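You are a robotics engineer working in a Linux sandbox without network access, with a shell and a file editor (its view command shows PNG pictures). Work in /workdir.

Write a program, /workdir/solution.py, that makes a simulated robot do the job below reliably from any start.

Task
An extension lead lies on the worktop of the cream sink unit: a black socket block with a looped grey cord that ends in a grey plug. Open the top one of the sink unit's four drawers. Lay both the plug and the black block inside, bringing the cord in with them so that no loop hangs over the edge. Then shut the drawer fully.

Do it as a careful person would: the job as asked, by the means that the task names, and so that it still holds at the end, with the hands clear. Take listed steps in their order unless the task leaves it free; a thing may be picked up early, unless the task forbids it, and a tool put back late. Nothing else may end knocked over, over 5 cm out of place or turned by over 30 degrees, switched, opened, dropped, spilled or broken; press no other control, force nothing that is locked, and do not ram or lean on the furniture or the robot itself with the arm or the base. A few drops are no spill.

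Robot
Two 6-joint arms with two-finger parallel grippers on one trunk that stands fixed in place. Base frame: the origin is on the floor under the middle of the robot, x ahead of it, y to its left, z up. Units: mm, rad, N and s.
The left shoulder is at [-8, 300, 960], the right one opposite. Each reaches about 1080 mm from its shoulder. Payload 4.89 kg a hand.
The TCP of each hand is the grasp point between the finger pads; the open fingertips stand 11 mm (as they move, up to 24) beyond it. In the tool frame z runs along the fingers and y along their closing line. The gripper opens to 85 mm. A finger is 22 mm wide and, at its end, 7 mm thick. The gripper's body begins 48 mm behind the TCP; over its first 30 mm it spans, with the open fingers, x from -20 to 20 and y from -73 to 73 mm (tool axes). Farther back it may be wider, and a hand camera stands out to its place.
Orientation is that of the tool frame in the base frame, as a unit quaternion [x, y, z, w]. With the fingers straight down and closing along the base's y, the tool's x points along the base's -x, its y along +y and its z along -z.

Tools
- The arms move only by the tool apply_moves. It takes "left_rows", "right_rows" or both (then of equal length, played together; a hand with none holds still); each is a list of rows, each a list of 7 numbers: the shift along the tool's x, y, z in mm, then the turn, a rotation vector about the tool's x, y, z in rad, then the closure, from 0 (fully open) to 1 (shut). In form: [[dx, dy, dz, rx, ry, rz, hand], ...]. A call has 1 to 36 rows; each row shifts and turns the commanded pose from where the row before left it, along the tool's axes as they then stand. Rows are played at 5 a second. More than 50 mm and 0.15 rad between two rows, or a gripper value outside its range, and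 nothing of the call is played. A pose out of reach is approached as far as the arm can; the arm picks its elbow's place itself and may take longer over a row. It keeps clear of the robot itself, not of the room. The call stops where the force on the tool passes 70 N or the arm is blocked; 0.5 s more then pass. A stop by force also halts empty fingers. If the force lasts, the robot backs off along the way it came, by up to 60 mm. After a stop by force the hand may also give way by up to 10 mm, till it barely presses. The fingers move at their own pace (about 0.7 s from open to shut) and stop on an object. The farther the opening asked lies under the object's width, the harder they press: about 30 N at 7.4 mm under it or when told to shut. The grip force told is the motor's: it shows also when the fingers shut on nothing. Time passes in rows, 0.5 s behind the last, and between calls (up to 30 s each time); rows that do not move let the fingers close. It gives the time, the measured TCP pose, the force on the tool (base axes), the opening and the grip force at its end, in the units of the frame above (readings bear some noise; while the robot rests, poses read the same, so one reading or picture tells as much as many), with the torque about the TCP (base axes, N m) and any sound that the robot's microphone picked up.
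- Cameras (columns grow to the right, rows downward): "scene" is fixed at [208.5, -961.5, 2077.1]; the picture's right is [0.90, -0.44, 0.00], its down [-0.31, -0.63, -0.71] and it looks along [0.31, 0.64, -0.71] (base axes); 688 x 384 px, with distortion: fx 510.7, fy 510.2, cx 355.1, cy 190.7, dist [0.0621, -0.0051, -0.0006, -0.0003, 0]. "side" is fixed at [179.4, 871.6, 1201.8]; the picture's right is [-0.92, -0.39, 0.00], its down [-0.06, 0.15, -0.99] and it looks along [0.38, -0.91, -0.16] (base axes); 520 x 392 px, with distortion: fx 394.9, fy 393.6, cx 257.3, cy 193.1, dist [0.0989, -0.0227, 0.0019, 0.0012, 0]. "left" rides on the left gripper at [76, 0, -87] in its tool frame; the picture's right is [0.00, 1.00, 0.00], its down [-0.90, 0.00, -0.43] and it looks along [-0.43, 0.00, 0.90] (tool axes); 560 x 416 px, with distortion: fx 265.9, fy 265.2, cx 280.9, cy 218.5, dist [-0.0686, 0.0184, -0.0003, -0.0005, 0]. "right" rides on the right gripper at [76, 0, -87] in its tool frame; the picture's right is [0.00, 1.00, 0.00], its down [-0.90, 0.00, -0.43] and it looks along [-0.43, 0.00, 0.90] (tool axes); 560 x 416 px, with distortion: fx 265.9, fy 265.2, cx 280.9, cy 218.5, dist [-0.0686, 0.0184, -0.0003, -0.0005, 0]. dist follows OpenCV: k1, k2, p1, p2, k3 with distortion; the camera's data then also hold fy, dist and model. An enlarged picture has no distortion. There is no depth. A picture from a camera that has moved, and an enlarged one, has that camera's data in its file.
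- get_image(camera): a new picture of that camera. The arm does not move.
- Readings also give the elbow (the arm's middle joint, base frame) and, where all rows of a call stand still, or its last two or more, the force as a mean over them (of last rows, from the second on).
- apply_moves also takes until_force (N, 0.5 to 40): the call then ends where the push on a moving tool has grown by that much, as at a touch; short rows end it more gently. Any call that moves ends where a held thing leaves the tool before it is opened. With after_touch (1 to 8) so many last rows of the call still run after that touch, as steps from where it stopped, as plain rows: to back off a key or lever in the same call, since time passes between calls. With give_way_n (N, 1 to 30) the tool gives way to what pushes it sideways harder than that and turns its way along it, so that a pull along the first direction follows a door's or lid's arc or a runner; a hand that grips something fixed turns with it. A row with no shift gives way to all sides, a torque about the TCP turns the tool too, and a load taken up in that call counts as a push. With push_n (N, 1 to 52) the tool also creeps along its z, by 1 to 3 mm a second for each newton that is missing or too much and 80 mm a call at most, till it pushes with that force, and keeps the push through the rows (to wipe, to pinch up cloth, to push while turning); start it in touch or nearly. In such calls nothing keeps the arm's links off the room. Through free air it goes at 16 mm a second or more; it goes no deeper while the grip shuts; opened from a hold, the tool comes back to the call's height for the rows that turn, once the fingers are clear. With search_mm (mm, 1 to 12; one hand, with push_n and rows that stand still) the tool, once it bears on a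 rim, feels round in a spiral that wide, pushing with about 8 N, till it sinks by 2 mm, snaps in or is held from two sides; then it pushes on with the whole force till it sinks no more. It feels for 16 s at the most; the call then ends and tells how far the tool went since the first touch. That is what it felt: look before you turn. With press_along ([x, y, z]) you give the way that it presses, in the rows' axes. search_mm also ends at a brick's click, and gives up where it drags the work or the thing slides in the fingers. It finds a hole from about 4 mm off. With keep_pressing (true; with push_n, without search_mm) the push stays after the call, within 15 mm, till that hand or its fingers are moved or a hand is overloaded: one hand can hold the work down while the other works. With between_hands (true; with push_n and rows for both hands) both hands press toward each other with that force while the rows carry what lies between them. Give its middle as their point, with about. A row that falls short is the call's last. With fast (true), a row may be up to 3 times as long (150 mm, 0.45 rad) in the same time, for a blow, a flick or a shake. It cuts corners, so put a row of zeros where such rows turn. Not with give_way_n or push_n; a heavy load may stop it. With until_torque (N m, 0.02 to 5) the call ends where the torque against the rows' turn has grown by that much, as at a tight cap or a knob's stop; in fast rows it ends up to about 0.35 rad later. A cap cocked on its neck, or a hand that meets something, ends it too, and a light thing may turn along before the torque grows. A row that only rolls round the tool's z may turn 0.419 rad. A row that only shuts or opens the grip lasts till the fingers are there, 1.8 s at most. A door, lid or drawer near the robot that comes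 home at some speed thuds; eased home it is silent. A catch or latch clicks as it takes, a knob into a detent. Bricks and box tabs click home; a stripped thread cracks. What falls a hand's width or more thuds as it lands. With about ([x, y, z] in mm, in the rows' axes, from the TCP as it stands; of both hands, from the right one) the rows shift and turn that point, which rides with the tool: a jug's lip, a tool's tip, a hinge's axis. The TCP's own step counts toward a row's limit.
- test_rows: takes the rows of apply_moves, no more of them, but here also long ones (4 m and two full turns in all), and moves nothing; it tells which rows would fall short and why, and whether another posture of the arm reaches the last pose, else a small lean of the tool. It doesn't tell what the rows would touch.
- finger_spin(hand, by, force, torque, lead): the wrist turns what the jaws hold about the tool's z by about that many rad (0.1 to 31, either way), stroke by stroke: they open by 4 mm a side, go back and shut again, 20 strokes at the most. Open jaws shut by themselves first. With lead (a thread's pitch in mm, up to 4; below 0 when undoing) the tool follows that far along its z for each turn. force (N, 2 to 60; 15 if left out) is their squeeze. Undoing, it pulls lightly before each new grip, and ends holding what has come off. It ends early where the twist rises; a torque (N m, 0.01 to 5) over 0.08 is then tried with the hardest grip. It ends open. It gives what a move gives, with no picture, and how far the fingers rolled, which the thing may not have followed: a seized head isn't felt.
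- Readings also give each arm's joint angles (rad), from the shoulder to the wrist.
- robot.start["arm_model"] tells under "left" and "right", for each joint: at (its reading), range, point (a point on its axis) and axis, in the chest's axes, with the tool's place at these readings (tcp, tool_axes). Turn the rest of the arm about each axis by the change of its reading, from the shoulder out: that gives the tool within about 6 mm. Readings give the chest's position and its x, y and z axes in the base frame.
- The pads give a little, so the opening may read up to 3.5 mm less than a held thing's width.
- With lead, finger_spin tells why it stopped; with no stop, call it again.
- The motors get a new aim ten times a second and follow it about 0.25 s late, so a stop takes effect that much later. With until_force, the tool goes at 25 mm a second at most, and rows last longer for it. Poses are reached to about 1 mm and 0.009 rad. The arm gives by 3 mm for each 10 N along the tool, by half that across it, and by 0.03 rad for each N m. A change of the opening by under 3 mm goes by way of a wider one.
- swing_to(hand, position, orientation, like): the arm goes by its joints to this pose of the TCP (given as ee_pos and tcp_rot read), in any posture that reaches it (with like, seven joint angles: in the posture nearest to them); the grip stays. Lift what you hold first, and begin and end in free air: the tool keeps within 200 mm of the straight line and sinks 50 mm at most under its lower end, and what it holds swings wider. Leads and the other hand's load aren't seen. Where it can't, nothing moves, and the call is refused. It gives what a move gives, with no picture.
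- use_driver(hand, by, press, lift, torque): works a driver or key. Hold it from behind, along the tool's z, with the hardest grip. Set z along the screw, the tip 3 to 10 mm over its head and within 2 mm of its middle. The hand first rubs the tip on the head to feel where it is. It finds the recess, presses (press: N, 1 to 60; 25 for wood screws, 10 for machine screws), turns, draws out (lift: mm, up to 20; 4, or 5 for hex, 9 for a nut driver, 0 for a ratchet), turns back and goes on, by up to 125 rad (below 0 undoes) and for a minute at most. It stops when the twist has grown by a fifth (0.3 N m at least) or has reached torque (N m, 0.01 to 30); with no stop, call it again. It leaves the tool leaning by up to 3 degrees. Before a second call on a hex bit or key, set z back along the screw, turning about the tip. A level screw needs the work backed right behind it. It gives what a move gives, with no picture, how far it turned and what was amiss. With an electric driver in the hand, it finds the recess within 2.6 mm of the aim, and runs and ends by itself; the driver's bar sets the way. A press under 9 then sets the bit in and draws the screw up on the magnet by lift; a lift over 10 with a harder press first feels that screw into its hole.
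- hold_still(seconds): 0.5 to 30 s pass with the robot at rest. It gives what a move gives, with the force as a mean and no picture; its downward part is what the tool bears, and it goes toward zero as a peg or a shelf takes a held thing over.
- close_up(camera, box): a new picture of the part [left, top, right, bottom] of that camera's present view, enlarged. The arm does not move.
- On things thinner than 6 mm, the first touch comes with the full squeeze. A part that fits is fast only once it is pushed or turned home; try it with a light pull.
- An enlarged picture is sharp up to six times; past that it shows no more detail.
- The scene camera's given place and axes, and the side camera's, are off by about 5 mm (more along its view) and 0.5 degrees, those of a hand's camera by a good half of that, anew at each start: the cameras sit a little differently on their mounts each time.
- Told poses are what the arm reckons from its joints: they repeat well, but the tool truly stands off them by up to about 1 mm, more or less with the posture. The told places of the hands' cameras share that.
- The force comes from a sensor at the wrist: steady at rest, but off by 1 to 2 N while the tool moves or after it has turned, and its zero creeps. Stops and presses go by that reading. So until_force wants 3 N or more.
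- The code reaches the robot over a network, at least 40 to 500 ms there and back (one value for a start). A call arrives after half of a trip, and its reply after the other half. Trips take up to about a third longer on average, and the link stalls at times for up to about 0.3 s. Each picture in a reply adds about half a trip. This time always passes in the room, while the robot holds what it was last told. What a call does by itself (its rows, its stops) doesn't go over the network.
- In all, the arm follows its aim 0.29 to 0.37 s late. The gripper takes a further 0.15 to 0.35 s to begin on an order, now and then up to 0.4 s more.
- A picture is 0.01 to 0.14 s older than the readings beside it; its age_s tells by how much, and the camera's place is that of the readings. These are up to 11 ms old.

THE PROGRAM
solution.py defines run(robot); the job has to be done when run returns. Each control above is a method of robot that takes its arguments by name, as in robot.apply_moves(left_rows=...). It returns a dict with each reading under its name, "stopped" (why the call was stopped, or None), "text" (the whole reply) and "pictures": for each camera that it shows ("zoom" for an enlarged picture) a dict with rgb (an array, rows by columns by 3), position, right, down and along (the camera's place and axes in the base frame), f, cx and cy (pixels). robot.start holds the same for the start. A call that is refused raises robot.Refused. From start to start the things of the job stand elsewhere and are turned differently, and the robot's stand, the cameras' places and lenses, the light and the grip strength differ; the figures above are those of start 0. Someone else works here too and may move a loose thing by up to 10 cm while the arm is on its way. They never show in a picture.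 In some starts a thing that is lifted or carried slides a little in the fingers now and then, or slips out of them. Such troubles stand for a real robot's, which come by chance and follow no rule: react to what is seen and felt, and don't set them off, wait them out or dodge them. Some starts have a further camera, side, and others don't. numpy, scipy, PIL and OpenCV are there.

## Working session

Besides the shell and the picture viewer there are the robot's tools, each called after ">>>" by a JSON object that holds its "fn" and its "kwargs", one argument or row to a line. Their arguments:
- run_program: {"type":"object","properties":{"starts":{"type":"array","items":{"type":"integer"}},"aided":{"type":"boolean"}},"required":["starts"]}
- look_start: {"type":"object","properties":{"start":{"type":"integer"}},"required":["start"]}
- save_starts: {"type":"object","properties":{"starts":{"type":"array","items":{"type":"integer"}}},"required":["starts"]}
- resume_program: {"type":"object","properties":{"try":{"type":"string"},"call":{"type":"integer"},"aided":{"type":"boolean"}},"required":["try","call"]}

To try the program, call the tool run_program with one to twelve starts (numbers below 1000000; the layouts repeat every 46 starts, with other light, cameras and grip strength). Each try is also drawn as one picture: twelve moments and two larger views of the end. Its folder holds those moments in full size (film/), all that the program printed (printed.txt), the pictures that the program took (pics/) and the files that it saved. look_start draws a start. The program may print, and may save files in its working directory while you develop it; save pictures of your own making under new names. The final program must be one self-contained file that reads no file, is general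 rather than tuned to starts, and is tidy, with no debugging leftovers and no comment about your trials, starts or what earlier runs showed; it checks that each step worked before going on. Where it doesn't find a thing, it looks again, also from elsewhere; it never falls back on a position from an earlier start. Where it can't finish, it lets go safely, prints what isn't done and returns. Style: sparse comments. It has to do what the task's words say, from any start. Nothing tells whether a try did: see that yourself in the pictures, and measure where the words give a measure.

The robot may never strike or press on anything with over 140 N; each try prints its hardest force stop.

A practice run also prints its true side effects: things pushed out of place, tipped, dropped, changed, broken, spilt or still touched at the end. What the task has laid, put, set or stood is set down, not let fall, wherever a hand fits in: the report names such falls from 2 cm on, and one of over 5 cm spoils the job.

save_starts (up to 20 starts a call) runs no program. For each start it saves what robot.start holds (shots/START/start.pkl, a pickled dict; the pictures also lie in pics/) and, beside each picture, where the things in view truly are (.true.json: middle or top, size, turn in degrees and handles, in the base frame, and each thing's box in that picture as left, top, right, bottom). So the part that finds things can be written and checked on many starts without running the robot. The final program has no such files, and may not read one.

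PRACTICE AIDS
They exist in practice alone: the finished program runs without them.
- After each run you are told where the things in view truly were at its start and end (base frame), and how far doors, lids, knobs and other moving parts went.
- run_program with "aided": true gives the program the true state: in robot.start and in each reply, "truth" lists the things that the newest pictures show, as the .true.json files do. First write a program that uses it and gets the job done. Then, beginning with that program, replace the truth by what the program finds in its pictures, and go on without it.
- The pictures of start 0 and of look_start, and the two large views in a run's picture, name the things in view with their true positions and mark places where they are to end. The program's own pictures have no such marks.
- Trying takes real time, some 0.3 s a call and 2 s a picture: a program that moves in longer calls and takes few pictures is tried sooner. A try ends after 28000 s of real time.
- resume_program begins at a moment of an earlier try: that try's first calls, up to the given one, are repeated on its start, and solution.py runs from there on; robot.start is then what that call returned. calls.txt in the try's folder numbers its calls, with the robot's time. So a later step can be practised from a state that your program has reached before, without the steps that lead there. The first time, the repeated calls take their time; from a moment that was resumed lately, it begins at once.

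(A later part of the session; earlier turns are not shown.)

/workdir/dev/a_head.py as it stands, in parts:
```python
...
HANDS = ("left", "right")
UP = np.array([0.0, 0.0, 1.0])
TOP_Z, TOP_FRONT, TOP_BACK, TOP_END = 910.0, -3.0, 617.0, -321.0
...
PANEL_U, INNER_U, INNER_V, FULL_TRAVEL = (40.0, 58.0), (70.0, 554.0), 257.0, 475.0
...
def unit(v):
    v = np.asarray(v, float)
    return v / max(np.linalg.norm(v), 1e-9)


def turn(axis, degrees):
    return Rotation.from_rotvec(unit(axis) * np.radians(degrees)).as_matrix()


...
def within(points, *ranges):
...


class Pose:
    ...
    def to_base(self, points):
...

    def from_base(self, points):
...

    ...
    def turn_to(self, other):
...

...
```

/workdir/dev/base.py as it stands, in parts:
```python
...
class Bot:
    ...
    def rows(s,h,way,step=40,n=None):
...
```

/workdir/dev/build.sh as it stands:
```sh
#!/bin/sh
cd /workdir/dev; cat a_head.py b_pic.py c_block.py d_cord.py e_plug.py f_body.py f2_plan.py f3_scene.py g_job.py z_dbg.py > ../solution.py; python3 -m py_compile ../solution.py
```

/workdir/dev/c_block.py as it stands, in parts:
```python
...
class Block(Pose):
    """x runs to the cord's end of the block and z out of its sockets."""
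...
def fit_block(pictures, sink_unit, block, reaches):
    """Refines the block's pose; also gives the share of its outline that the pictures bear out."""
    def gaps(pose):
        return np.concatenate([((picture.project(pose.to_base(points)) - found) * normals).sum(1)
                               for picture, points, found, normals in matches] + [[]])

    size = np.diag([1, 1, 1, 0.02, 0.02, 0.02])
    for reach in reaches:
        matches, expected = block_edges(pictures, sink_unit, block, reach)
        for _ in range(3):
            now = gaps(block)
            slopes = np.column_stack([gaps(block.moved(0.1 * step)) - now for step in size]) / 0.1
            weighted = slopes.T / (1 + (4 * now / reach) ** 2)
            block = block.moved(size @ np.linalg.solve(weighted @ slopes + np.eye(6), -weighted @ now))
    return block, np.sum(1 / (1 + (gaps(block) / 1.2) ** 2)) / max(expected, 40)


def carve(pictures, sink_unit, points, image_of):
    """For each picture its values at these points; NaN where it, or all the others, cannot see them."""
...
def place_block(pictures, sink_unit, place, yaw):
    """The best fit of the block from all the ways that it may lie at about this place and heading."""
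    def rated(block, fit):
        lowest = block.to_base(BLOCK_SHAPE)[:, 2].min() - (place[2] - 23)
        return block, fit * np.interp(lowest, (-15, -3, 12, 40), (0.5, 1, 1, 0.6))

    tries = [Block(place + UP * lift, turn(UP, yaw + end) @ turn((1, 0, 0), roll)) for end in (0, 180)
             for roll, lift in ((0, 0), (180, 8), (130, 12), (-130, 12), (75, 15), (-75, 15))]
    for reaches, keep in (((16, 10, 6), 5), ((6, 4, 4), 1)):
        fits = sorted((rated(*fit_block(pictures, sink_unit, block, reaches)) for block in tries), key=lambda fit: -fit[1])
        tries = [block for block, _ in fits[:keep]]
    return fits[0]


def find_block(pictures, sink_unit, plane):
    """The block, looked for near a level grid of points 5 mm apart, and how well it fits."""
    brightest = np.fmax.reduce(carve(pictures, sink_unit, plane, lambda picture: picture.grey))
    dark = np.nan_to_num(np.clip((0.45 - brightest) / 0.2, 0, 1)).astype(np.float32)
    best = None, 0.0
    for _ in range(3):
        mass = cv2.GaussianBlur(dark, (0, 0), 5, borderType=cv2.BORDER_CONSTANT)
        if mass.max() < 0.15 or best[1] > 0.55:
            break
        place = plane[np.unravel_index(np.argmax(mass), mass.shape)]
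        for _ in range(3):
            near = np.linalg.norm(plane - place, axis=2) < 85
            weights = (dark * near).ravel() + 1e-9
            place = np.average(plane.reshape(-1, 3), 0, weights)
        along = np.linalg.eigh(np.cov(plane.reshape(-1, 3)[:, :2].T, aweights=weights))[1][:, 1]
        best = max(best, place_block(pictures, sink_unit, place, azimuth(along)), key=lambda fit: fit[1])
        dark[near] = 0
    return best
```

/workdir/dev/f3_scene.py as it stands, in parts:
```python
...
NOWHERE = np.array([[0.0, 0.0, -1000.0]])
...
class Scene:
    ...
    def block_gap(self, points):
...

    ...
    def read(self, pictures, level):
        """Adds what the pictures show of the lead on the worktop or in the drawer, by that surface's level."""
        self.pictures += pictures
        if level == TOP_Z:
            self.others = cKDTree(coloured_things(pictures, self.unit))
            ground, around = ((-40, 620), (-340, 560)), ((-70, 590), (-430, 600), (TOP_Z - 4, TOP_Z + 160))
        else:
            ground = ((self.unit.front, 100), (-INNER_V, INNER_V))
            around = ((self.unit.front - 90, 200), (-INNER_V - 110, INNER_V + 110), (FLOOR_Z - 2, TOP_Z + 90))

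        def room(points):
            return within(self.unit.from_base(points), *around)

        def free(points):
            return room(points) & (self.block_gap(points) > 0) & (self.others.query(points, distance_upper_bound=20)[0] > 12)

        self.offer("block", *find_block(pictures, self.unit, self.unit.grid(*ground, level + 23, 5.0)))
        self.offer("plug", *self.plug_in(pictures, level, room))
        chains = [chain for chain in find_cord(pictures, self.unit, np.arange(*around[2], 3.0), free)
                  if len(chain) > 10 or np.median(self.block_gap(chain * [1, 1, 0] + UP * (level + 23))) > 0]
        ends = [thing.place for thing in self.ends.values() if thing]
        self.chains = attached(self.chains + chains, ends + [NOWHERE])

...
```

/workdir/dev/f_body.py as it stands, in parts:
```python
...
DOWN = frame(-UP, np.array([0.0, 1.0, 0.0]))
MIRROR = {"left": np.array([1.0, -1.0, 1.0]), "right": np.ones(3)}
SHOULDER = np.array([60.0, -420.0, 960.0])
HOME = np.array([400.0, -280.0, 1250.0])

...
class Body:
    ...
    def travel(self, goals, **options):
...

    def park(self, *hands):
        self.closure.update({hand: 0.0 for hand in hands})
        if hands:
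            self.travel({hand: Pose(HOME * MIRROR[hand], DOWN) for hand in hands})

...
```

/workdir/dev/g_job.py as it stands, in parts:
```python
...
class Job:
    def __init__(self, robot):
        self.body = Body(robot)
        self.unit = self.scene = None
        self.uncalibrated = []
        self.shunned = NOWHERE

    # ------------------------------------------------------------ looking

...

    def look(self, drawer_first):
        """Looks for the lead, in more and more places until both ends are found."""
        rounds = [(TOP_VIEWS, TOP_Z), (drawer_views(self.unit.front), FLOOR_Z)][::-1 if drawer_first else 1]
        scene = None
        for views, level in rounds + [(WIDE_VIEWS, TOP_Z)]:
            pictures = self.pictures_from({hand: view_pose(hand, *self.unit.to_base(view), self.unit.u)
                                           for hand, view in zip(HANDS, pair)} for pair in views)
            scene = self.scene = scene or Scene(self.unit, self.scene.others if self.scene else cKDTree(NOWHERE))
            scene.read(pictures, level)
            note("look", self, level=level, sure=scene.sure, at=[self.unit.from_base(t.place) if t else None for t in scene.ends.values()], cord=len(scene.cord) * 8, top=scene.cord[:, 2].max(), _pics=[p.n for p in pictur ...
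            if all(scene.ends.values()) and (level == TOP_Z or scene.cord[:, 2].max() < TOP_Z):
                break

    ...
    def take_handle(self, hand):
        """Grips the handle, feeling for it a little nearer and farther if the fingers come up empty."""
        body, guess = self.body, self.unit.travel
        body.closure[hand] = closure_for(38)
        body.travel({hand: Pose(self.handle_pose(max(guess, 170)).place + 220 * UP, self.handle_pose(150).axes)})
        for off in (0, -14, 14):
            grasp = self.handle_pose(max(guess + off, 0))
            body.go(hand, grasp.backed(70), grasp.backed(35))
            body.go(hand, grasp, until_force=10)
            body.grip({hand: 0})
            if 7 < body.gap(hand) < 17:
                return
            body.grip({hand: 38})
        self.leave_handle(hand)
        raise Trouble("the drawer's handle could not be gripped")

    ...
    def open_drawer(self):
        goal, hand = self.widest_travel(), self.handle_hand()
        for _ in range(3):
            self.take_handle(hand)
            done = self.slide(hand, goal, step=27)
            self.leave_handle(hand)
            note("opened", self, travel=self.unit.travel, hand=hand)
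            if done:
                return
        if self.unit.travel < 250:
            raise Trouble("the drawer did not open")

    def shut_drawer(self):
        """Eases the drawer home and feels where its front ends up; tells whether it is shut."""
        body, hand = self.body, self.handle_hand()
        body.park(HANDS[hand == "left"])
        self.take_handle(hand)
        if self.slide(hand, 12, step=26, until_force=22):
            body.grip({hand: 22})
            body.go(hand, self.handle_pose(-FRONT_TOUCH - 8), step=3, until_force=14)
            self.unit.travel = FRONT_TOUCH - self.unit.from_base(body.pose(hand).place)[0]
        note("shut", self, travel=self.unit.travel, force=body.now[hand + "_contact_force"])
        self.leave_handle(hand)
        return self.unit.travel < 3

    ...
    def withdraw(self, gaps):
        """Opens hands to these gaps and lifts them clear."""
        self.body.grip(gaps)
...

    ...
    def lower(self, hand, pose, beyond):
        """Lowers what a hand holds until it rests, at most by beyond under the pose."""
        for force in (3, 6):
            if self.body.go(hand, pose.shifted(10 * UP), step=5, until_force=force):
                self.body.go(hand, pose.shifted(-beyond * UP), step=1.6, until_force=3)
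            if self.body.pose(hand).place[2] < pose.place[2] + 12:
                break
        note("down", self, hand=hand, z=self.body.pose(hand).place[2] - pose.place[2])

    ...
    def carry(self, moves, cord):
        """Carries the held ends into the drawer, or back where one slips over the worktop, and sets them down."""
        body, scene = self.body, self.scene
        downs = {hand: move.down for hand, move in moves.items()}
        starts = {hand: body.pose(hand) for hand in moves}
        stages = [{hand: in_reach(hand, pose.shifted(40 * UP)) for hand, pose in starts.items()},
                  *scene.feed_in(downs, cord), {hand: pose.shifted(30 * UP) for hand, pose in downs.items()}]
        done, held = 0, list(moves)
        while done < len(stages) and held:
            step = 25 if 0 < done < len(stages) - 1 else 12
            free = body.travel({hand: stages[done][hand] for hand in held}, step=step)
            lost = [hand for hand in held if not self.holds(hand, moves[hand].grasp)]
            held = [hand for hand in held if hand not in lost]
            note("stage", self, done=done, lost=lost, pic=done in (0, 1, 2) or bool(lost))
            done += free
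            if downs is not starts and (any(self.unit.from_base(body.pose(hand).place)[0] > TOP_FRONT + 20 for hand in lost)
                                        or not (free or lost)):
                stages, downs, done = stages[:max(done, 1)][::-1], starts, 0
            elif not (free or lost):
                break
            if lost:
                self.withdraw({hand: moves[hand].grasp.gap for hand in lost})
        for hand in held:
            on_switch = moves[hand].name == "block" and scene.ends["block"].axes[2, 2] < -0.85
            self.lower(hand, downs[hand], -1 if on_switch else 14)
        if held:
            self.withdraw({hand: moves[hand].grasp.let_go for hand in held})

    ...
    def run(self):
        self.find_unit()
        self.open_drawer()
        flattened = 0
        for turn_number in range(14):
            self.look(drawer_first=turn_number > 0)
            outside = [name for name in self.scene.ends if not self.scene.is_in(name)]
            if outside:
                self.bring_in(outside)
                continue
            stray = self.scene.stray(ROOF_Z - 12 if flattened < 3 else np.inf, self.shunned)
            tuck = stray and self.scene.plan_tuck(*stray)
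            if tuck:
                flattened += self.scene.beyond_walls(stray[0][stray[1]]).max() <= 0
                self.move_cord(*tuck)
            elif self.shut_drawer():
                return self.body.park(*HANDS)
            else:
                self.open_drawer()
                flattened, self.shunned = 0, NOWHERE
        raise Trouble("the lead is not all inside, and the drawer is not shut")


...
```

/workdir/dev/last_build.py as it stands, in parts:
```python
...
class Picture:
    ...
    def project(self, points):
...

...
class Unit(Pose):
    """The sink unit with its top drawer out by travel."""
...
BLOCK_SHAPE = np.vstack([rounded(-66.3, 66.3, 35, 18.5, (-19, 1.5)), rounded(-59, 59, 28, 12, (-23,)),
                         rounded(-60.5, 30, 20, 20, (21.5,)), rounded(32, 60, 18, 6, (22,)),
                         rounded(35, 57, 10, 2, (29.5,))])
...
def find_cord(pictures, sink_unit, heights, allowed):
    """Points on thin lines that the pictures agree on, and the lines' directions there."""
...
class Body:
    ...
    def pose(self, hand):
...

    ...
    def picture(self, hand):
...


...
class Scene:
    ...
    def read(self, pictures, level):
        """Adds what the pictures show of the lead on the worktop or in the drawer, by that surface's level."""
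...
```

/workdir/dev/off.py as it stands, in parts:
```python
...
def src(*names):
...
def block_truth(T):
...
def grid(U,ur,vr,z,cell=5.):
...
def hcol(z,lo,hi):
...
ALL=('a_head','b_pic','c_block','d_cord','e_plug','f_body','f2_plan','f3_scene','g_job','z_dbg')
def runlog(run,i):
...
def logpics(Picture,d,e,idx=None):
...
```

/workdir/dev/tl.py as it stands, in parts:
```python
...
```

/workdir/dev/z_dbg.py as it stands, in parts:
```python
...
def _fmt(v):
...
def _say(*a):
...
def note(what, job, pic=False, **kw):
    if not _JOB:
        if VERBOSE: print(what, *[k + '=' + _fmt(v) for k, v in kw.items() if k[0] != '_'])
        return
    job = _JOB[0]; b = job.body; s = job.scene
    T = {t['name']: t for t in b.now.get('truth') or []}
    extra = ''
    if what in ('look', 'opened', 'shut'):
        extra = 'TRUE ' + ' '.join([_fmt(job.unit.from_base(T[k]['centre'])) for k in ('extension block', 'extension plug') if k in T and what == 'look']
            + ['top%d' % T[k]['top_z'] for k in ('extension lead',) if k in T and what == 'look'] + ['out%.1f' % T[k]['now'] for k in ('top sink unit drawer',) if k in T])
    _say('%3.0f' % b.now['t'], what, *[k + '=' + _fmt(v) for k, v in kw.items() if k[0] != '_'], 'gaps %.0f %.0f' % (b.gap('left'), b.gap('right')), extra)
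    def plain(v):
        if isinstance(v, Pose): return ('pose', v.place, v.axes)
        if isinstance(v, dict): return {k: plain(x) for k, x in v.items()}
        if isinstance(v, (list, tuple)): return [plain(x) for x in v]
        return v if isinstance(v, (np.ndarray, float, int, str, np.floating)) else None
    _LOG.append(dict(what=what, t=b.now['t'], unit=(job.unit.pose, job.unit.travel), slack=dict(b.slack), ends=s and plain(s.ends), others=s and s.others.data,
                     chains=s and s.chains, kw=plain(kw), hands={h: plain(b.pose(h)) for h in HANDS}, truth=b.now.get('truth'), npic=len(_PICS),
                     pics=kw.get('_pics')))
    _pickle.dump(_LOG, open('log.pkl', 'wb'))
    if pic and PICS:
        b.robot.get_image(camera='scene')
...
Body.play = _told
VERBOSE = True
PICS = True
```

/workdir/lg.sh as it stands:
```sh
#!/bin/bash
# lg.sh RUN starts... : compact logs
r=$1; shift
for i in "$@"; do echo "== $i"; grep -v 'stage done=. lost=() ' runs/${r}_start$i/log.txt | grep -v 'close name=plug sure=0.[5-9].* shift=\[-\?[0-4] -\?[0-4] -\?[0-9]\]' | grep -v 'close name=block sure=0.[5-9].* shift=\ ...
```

View /workdir/v/m.png

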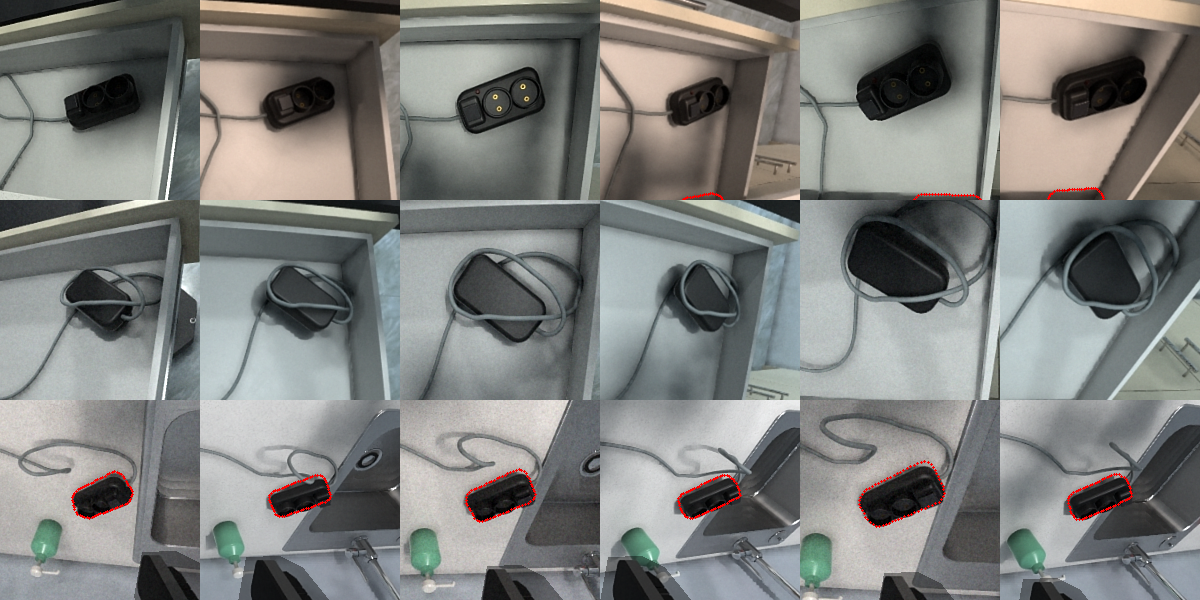

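```bash
cd /workdir/dev; cat > t35.py <<'E'
# block test on all looks of given runs (+ 'top' = old surveys)
from off import *
from multiprocessing import Pool
exec(src(*ALL[:-1]))
np.set_printoptions(precision=1,suppress=True,linewidth=200)
cv2.setNumThreads(1)
def cases(runs):
    for run in runs:
        for d in sorted(glob.glob(f'/workdir/runs/{run}_start*')):
            i=int(d.split('start')[1]); L=runlog(run,i)[1]
            for k,e in enumerate([e for e in L if e['what']=='look']): yield run,i,k
def one(a):
    run,i,k=a; d,L=runlog(run,i); e=[e for e in L if e['what']=='look'][k]
    U=Unit(*e['unit'][0],e['unit'][1]); P=logpics(Picture,d,e)
    if not e['truth']: return
    T={t['name']:t for t in e['truth']}
    for x in L[::-1]:
        pass
    if 'extension block' not in T: return
    c,A=block_truth(T); level=e['kw']['level']
    there=(c[2]>900)==(level==TOP_Z)
    ground=((-40, 620), (-340, 560)) if level==TOP_Z else ((U.front, 100), (-INNER_V, INNER_V))
    t=time.time(); b,s=find_block(P,U,U.grid(*ground,level+23,5.0)); t=time.time()-t
    err=np.linalg.norm(b.place-c) if b else 999
    ang=np.degrees(np.linalg.norm(b.turn_to(Pose(c,A)))) if b and A is not None else -1
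    return a,there,round(s,2),round(err),round(ang),round(t,1)
if __name__=='__main__':
    with Pool(2) as p: R=[r for r in p.map(one,list(cases(sys.argv[1:]))) if r]
    print('there',sum(r[1] for r in R),'min score',sorted(r[2] for r in R if r[1])[:8],'time',np.mean([r[5] for r in R]))
    print('not there max',sorted(r[2] for r in R if not r[1] and r[3]>20)[-8:])
    for r in R:
        if r[1] and (r[3]>4 or r[4]>8 or r[2]<0.45): print(r)
E
python3 t35.py 012 014
python3 - <<'E'
def sub(f,a,b):
    s=open(f).read(); assert s.count(a)==1,(f,a,s.count(a)); open(f,'w').write(s.replace(a,b))
sub('c_block.py',"""    brightest = np.fmax.reduce(carve(pictures, sink_unit, plane, lambda picture: picture.grey))
    dark = np.nan_to_num(np.clip((0.45 - brightest) / 0.2, 0, 1)).astype(np.float32)
""","""    darkness = carve(pictures, sink_unit, plane, lambda picture: np.clip((0.6 - picture.grey) / 0.35, 0, 1))
    dark = (np.nansum(darkness, 0) / (np.isfinite(darkness).sum(0) + 0.3)) ** 3
""")
sub('c_block.py',"""        if mass.max() < 0.15 or best[1] > 0.55:""","""        if mass.max() < 0.1 or best[1] > 0.5:""")
sub('c_block.py',"""    for _ in range(3):
        mass =""","""    for _ in range(4):
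        mass =""")
sub('c_block.py',"""    for reaches, keep in (((16, 10, 6), 5), ((6, 4, 4), 1)):
        fits = sorted((rated(*fit_block(pictures, sink_unit, block, reaches)) for block in tries), key=lambda fit: -fit[1])
        tries = [block for block, _ in fits[:keep]]
    return fits[0]
""","""    def ranked(blocks, reaches):
        return sorted((rated(*fit_block(pictures, sink_unit, block, reaches)) for block in blocks), key=lambda fit: -fit[1])

    best = ranked([block for block, _ in ranked(tries, (16, 10, 6))[:5]], (6, 4, 4))[0]
    if best[1] < 0.25:
        return best
    tries = [Block(best[0].place, best[0].axes @ turn(UP, end) @ turn((1, 0, 0), roll))
             for end in (0, 180) for roll in (0, 22, -22)]
    return max(best, ranked(tries, (10, 6, 4, 4))[0], key=lambda fit: fit[1])
""")
E
python3 t35.py 012 014
```

```text
there 39 min score [0.0, np.float64(0.32), np.float64(0.44), np.float64(0.48), np.float64(0.52), np.float64(0.56), np.float64(0.57), np.float64(0.58)] time 0.7875
not there max [0.0, np.float64(0.18), np.float64(0.2), np.float64(0.21), np.float64(0.24), np.float64(0.27), np.float64(0.31), np.float64(0.33)]
(('014', 10, 0), np.True_, np.float64(0.44), 5, 23, 1.2)
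(('014', 11, 1), np.True_, np.float64(0.32), 264, 23, 1.6)
(('014', 5, 3), np.True_, 0.0, 999, -1, 0.1)
there 39 min score [np.float64(0.44), np.float64(0.47), np.float64(0.52), np.float64(0.56), np.float64(0.57), np.float64(0.58), np.float64(0.59), np.float64(0.59)] time 1.1458333333333333
not there max [np.float64(0.14), np.float64(0.19), np.float64(0.19), np.float64(0.24), np.float64(0.24), np.float64(0.31), np.float64(0.31), np.float64(0.32)]
(('014', 10, 0), np.True_, np.float64(0.44), 5, 23, 3.1)
```

```bash
cd /workdir/dev; cat > t36.py <<'E'
from off import *
exec(src(*ALL[:-1]))
np.set_printoptions(precision=2,suppress=True,linewidth=200)
run,i,k=sys.argv[1],int(sys.argv[2]),int(sys.argv[3])
d,L=runlog(run,i); e=[e for e in L if e['what']=='look'][k]
U=Unit(*e['unit'][0],e['unit'][1]); P=logpics(Picture,d,e)
T={t['name']:t for t in e['truth']}; c,A=block_truth(T); G=Block(c,A)
def show(b,s): print(round(s,2),G.from_base(b.place).round(0),(np.degrees(G.turn_to(b))@A).round(0),round(b.to_base(BLOCK_SHAPE)[:,2].min()))
for r in ((6,4,4),(10,6,4,4),(16,10,6)): show(*fit_block(P,U,G,r))
b,s=find_block(P,U,U.grid((-40, 620), (-340, 560),933,5.0)); show(b,s)
for ax,a in (((1,0,0),22),((1,0,0),-22),((0,1,0),15),((0,1,0),-15)):
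    show(*fit_block(P,U,Block(b.place,b.axes@turn(ax,a)),(10,6,4,4)))
    show(*fit_block(P,U,Block(b.place,b.axes@turn(ax,a)),(6,4,4)))
E
python3 t36.py 014 10 0
```

```text
0.58 [-1.  1.  0.] [-1. -1.  0.] 911
0.57 [-1.  1.  0.] [-1. -1.  0.] 911
0.4 [-1.  3.  0.] [-11.  -2.   2.] 908
0.44 [-0.  5. -2.] [-23.   4.  -0.] 908
0.42 [-1.  4.  0.] [-14.  -1.   1.] 909
0.41 [-1.  3. -0.] [-11.   1.   1.] 911
0.44 [-0.  6. -3.] [-35.   3.  -0.] 903
0.47 [-0.  6. -2.] [-32.   3.  -0.] 904
0.45 [ 1.  5. -3.] [-29.   8.  -3.] 908
0.45 [ 1.  5. -4.] [-25.  11.  -4.] 908
0.45 [-1.  7. -0.] [-29.  -1.   1.] 904
0.44 [-1.  7.  0.] [-27.  -2.   2.] 904
```

```bash
cd /workdir/dev; python3 - <<'E'
def sub(f,a,b):
    s=open(f).read(); assert s.count(a)==1,(f,a,s.count(a)); open(f,'w').write(s.replace(a,b))
sub('c_block.py',"""    tries = [Block(best[0].place, best[0].axes @ turn(UP, end) @ turn((1, 0, 0), roll))
             for end in (0, 180) for roll in (0, 22, -22)]
    return max(best, ranked(tries, (10, 6, 4, 4))[0], key=lambda fit: fit[1])
""","""    slab = best[0].to_base((0, 0, -12))
    tries = [best[0].axes @ turn(UP, end) @ turn((1, 0, 0), roll) for end in (0, 180) for roll in (0, 22, -22)]
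    tries = [Block(slab + 12 * axes[:, 2], axes) for axes in tries]
    return max(best, ranked(tries, (4, 4, 4))[0], key=lambda fit: fit[1])
""")
sub('z_dbg.py',"""VERBOSE = True""","""_follow = Body.follow
def _checked(self, ways, **options):
    ok = _follow(self, ways, **options)
    if not self.now['stopped']:
        for h, w in ways.items():
            off = np.linalg.norm(self.pose(h).place - w[-1].place), np.linalg.norm(self.pose(h).turn_to(w[-1]))
            if off[0] > 5 or off[1] > 0.05:
                _say('   SHORT %.0f' % self.now['t'], h, _fmt(off), _fmt(w[-1].place), [l[:150] for l in self.now['text'].split('\\n') if ': ' not in l[:32] or 'short' in l or 'reach' in l][:3])
    return ok
Body.follow = _checked
VERBOSE = True""")
E
python3 t35.py 012 014; cat t22.py | head -30; cd ..; grep -h "plan\|cord\|down\|stopped\|TEXT the" runs/014_start{7,10,13,14,15}/log.txt | cut -c1-150
```

```text
there 39 min score [np.float64(0.48), np.float64(0.52), np.float64(0.56), np.float64(0.57), np.float64(0.58), np.float64(0.58), np.float64(0.59), np.float64(0.59)] time 1.03125
not there max [np.float64(0.14), np.float64(0.19), np.float64(0.19), np.float64(0.24), np.float64(0.24), np.float64(0.27), np.float64(0.31), np.float64(0.32)]
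from off import *
exec(src(*ALL[:5]))
np.set_printoptions(precision=0,suppress=True,linewidth=200)
cal=pickle.load(open('cal.pkl','rb'))
def test(i,P,U,T,plane):
    t=time.time(); b,fit=find_block(P,U,plane); c,ax=block_truth(T) if 'extension block' in T else (np.zeros(3),None)
    if b is None: print(i,'none'); return
    ang=np.degrees(np.linalg.norm(Rotation.from_matrix(b.axes@ax.T).as_rotvec())) if ax is not None else -1
    err=np.linalg.norm(b.place-c)
    if err>3 or ang>5 or fit<0.55: print(i,'fit %.2f'%fit,b.place-c,'ang %.0f'%ang,'tilt',np.degrees(np.arccos(b.axes[2,2])).round(),T.get('extension block',{}).get('tilt'),'%.1fs'%(time.time()-t))
for i in range(46):
    T,P=survey(i); U=Unit(*cal[i][0]); test(i,[Picture(p,n,cal[i][1][n]) for n,p in P[4:] if n in HANDS],U,T,U.grid((-40,620),(-340,560),933,5.))
for i in (0,1,2,3,7,10,12,13,25,32,39,42):
    d,L=runlog('011',i)
    for w in ('survey','laid'):
      for e in [e for e in L if e['what']==w]:
        U=Unit(*e['unit'][0],e['unit'][1])
        test((w,i),logpics(Picture,d,e),U,{t['name']:t for t in e['truth']},U.grid((-40,620),(-340,560),933,5.) if w=='survey' else U.grid((U.front,100),(-257,257),791,5.))
 36 look level=910 sure=b0.66 p0.66 at=([310 267 933] [115 -295 934]) cord=928 top=946 gaps 85 85 TRUE [311 268 933] [107 -294 931] top943 out363.6
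 36 plan cost=3.76 moves=((left block 1.15 72 1.35 [-162 145 788]) (right plug 0.00 40 0.00 [-207 -160 791])) gaps 85 85 
 84 down hand=left z=6.43 gaps 72 44 
 88 down hand=right z=-1.00 gaps 72 44 
103 look level=768 sure=b0.62 p0.89 at=([-153 137 798] [-208 -218 796]) cord=864 top=798 gaps 85 85 TRUE [-153 137 798] [-208 -215 789] top793 out363.
   stopped: stopped in row 10 (left hand): the force on the tool changed by as much as was asked; the commanded pose now l l([-3 -0 -0] [11 2 805])
 38 look level=910 sure=b0.44 p0.87 at=([309 377 943] [66 -247 937]) cord=1232 top=1026 gaps 85 85 TRUE [313 380 944] [57 -243 931] top1038 out459.2
 38 plan cost=3.93 moves=((left block 1.25 72 19 [-153 151 798]) (right plug 0.00 40 0.00 [-269 -169 794])) gaps 85 85 
 60 plan cost=5.02 moves=((left block 2.26 72 24 [-125 148 796]) (right plug 0.00 40 0.00 [-293 -159 791])) gaps 85 85 
 93 down hand=left z=11 gaps 72 41 
 98 down hand=right z=-1.00 gaps 72 40 
112 look level=768 sure=b0.69 p0.80 at=([-122 137 808] [-280 -164 796]) cord=952 top=860 gaps 85 85 TRUE [-122 138 807] [-282 -160 789] top862 out459.
   stopped: stopped in row 10 (right hand): the force on the tool changed by as much as was asked; the commanded pose now  r([-1 -0 -1] [11 1 807])
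 40 look level=910 sure=b0.69 p0.92 at=([109 157 932] [383 -77 937]) cord=1112 top=971 gaps 85 85 TRUE [107 158 933] [377 -74 931] out460.8
 40 plan cost=6.42 moves=((left block 0.59 72 2.19 [-283 135 787]) (right plug 5.04 40 48 [-283 -165 794])) gaps 85 85 
 86 down hand=left z=6.28 gaps 72 41 
 90 down hand=right z=0.58 gaps 72 41 
104 look level=768 sure=b0.67 p0.89 at=([-282 135 790] [-280 -166 796]) cord=1136 top=796 gaps 85 85 TRUE [-284 136 790] [-280 -162 788] top798 out460
   stopped: stopped in row 10 (left hand): the force on the tool changed by as much as was asked; the commanded pose now l l([-2 0 -0] [10 -2 803])
 39 look level=910 sure=b0.78 p0.86 at=([167 84 933] [318 -261 937]) cord=1064 top=952 gaps 85 85 TRUE [168 84 933] [314 -257 931] out461.2
 39 plan cost=4.17 moves=((left block 1.34 72 12 [-282 135 788]) (right plug 1.96 40 48 [-282 -165 794])) gaps 85 85 
 90 down hand=left z=-1.18 gaps 72 41 
 95 down hand=right z=-3.97 gaps 72 41 
111 look level=768 sure=b0.66 p0.89 at=([-282 134 790] [-312 -162 796]) cord=1160 top=799 gaps 85 85 TRUE [-281 135 790] [-310 -159 788] top800 out461
   stopped: stopped in row 11 (right hand): the force on the tool changed by as much as was asked; the commanded pose now  r([-2 -1 0] [11 0 805])
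 42 look level=910 sure=b0.76 p0.91 at=([159 244 932] [327 -19 937]) cord=928 top=1006 gaps 85 85 TRUE [159 245 933] [323 -18 930] top1035 out360.7
 42 plan cost=3.29 moves=((left block 0.55 72 1.22 [-182 135 787]) (right plug 1.96 40 48 [-127 -173 794])) gaps 85 85 
 96 down hand=left z=0.15 gaps 72 44 
102 down hand=right z=-3.56 gaps 72 44 
118 look level=768 sure=b0.68 p0.85 at=([-182 135 791] [-126 -187 793]) cord=944 top=855 gaps 85 85 TRUE [-182 135 790] [-130 -185 785] top858 out360.
   stopped: stopped in row 11 (left hand): the force on the tool changed by as much as was asked; the commanded pose now l l([-2 1 -0] [12 -0 806])
```

```bash
cd /workdir/dev; python3 t22.py 2>&1 | cut -c1-110
```

```text
5 fit 0.45 [ 3. -4. 10.] ang -1 tilt 16.0 178 2.7s
6 fit 0.66 [ 2. -3. -1.] ang 4 tilt 3.0 0 0.8s
8 fit 0.53 [-1. -0. -2.] ang 2 tilt 133.0 133 0.7s
9 fit 0.77 [ 2. -2. -1.] ang 5 tilt 6.0 4 0.8s
20 fit 0.68 [-1. -1. -1.] ang 5 tilt 5.0 4 1.1s
24 fit 0.59 [ 1.  1. -3.] ang 1 tilt 173.0 173 0.8s
36 fit 0.30 [ -99. -117.  176.] ang -1 tilt 85.0 170 2.4s
38 fit 0.41 [ 5. -4. -1.] ang 156 tilt 105.0 101 3.2s
41 fit 0.67 [ 1.  0. -4.] ang -1 tilt 154.0 150 1.0s
43 fit 0.54 [ 2.  1. -3.] ang 4 tilt 89.0 95 1.0s
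45 fit 0.62 [-4. -3.  0.] ang 22 tilt 158.0 135 1.0s
('laid', 1) fit 0.64 [-1.  1. -1.] ang 5 tilt 12.0 8 1.0s
('laid', 7) fit 0.59 [ 1.  1. -1.] ang 8 tilt 8.0 0 0.9s
('laid', 32) fit 0.68 [-1.  1.  0.] ang 6 tilt 7.0 4 0.6s
```

```bash
cd /workdir/dev; cat > cv.py <<'E'
# cv.py RUN start:look ... : the logged chains drawn on two of the look's pictures
from off import *
exec(src(*ALL[:-1]))
np.set_printoptions(precision=0,suppress=True,linewidth=200)
run=sys.argv[1]; rows=[]
W=[int(k) for k in os.environ.get('W','0,2,5').split(',')]
for a in sys.argv[2:]:
    i,k=map(int,a.split(':'))
    d,L=runlog(run,i); e=[e for e in L if e['what']=='look'][k]
    U=Unit(*e['unit'][0],e['unit'][1]); P=logpics(Picture,d,e); ims=[]
    if os.environ.get('V'):
        for ch in e['chains']: print(len(ch),U.from_base(ch[[0,len(ch)//2,-1]]).tolist().__repr__() and U.from_base(ch[[0,len(ch)//2,-1]]).ravel())
    for p in [P[w] for w in W]:
        im=np.clip(p.rgb*(200/np.percentile(p.rgb,90)),0,255).astype(np.uint8).copy()
        for ch in e['chains']:
            for q,c in zip(p.project(ch),hcol(ch[:,2],770,1000)): cv2.circle(im,tuple(int(k) for k in q),1,c,-1)
        for t in e['ends'].values():
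            if t: cv2.circle(im,tuple(int(k) for k in p.project(t[1])),5,(255,0,255),1)
        cv2.putText(im,a,(5,15),0,0.5,(255,255,0)); ims.append(im[:330,40:520])
    rows.append(np.hstack(ims))
cv2.imwrite('/workdir/v/m.png',np.vstack(rows)[...,::-1])
E
V=1 python3 cv.py 014 12:1 8:1
```

```text
85 [  27.   64.  785. -161.  164.  774. -131.  223.  773.]
23 [  21. -125.  776.  -40. -183.  783. -123. -181.  791.]
17 [-350.   36.  857. -351.  -24.  856. -334.  -79.  872.]
6 [-158.  237.  778. -178.  243.  773. -190.  245.  767.]
5 [-341.   69.  865. -341.   84.  865. -341.   98.  864.]
104 [-211. -177.  785.   -2.  -57.  908. -100.  100.  787.]
34 [ -28.  126.  834.  -74.   12.  810. -102.   96.  777.]
7 [-37. 154. 832. -49. 167. 820. -69. 167. 814.]
```

View /workdir/v/m.png

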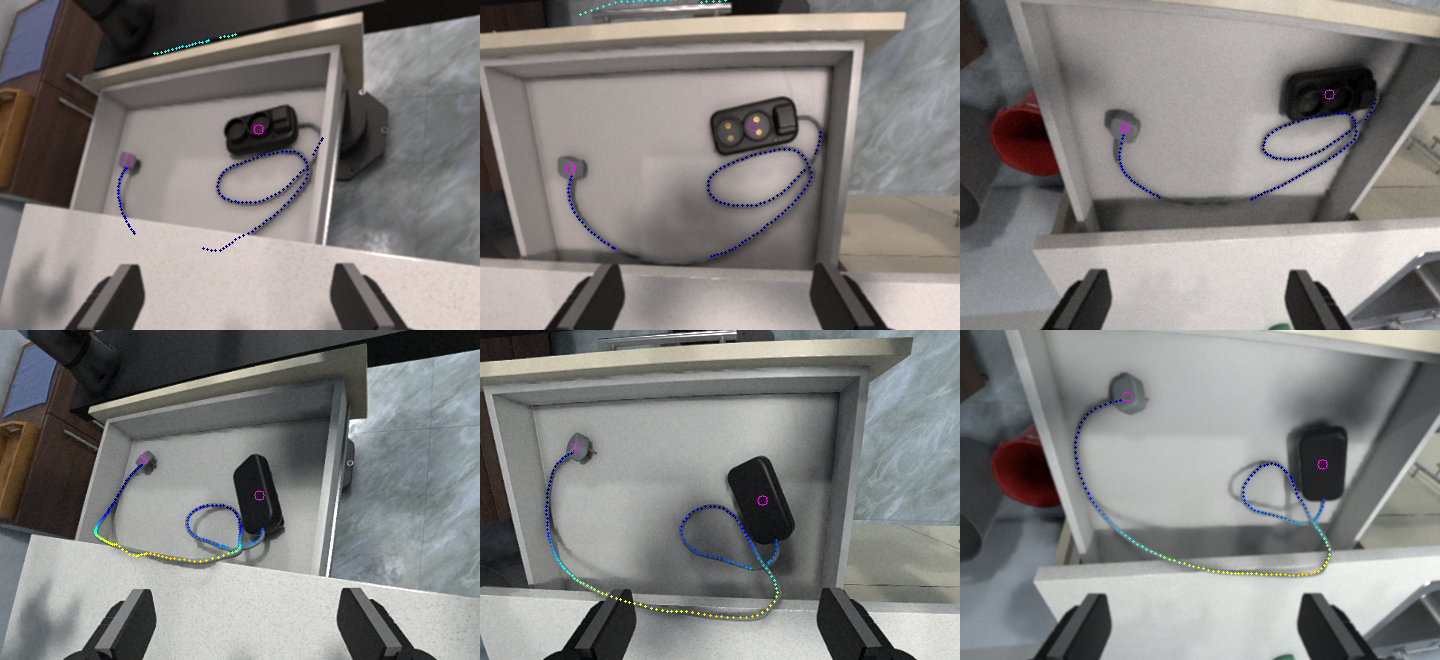

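```bash
cd /workdir/dev; cat > sub.py <<'E'
def sub(f,a,b):
    f='/workdir/dev/'+f; s=open(f).read(); assert s.count(a)==1,(f,a,s.count(a)); open(f,'w').write(s.replace(a,b))
E
python3 - <<'E'
from sub import sub
sub('f_body.py',"HOME = np.array([400.0, -280.0, 1250.0])","HOME, ASIDE = np.array([400.0, -280.0, 1250.0]), np.array([350.0, -500.0, 1300.0])")
sub('f_body.py',"self.travel({hand: Pose(HOME * MIRROR[hand], DOWN) for hand in hands})","self.travel({hand: Pose(ASIDE * MIRROR[hand], DOWN) for hand in hands})")
sub('g_job.py',"""        body, guess = self.body, self.unit.travel
""","""        body, guess = self.body, self.unit.travel
        body.park(HANDS[hand == "left"])
""")
sub('g_job.py',"""        body.park(HANDS[hand == "left"])
        self.take_handle(hand)
        if self.slide""","""        self.take_handle(hand)
        if self.slide""")
sub('g_job.py',"""                self.withdraw({hand: moves[hand].grasp.gap for hand in lost})
""","""                self.withdraw({hand: moves[hand].grasp.gap for hand in lost})
                body.park(*lost)
""")
sub('g_job.py',"""        for force in (3, 6):""","""        for force in (3, 6, 10):""")
sub('g_job.py',"""            if self.body.pose(hand).place[2] < pose.place[2] + 12:""","""            if self.body.pose(hand).place[2] < pose.place[2] + 3 * force + 3:""")
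sub('f3_scene.py',"""        chains = [chain for chain in find_cord(pictures, self.unit, np.arange(*around[2], 3.0), free)
                  if len(chain) > 10 or np.median(self.block_gap(chain * [1, 1, 0] + UP * (level + 23))) > 0]
""","""        chains = [chain for chain in find_cord(pictures, self.unit, np.arange(*around[2], 3.0), free)
                  if within(self.unit.from_base(chain), *ground).any()
                  and (len(chain) > 10 or np.median(self.block_gap(chain * [1, 1, 0] + UP * (level + 23))) > 0)]
""")
sub('f3_scene.py',"ground = ((self.unit.front, 100), (-INNER_V, INNER_V))","ground = ((self.unit.front - 10, 100), (-INNER_V - 10, INNER_V + 10))")
sub('g_job.py',"""    def look(self, drawer_first):""","""    def look(self):""")
sub('g_job.py',"""[::-1 if drawer_first else 1]""","""[::-1 if self.laid else 1]""")
sub('g_job.py',"""        self.shunned = NOWHERE

""","""        self.shunned, self.laid = NOWHERE, False

""")
sub('g_job.py',"""        for turn_number in range(14):
            self.look(drawer_first=turn_number > 0)""","""        for _ in range(14):
            self.look()""")
sub('g_job.py',"""        for hand in held:
            on_switch""","""        self.laid = self.laid or downs is not starts
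        for hand in held:
            on_switch""")
sub('z_dbg.py',"""    _say('%3.0f' % b.now['t'], what,""","""    sw = T.get('extension block switch')
    if sw and sw['now'] > -9.5: extra += ' SWITCH %.1f' % sw['now']
    _say('%3.0f' % b.now['t'], what,""")
E
sh build.sh; sed -i "s/grep -v 'stage done=. lost=() '/grep -v 'stage done=. lost=() gaps [0-9 ]*\$'/" ../lg.sh
```

```text
(no output)
```

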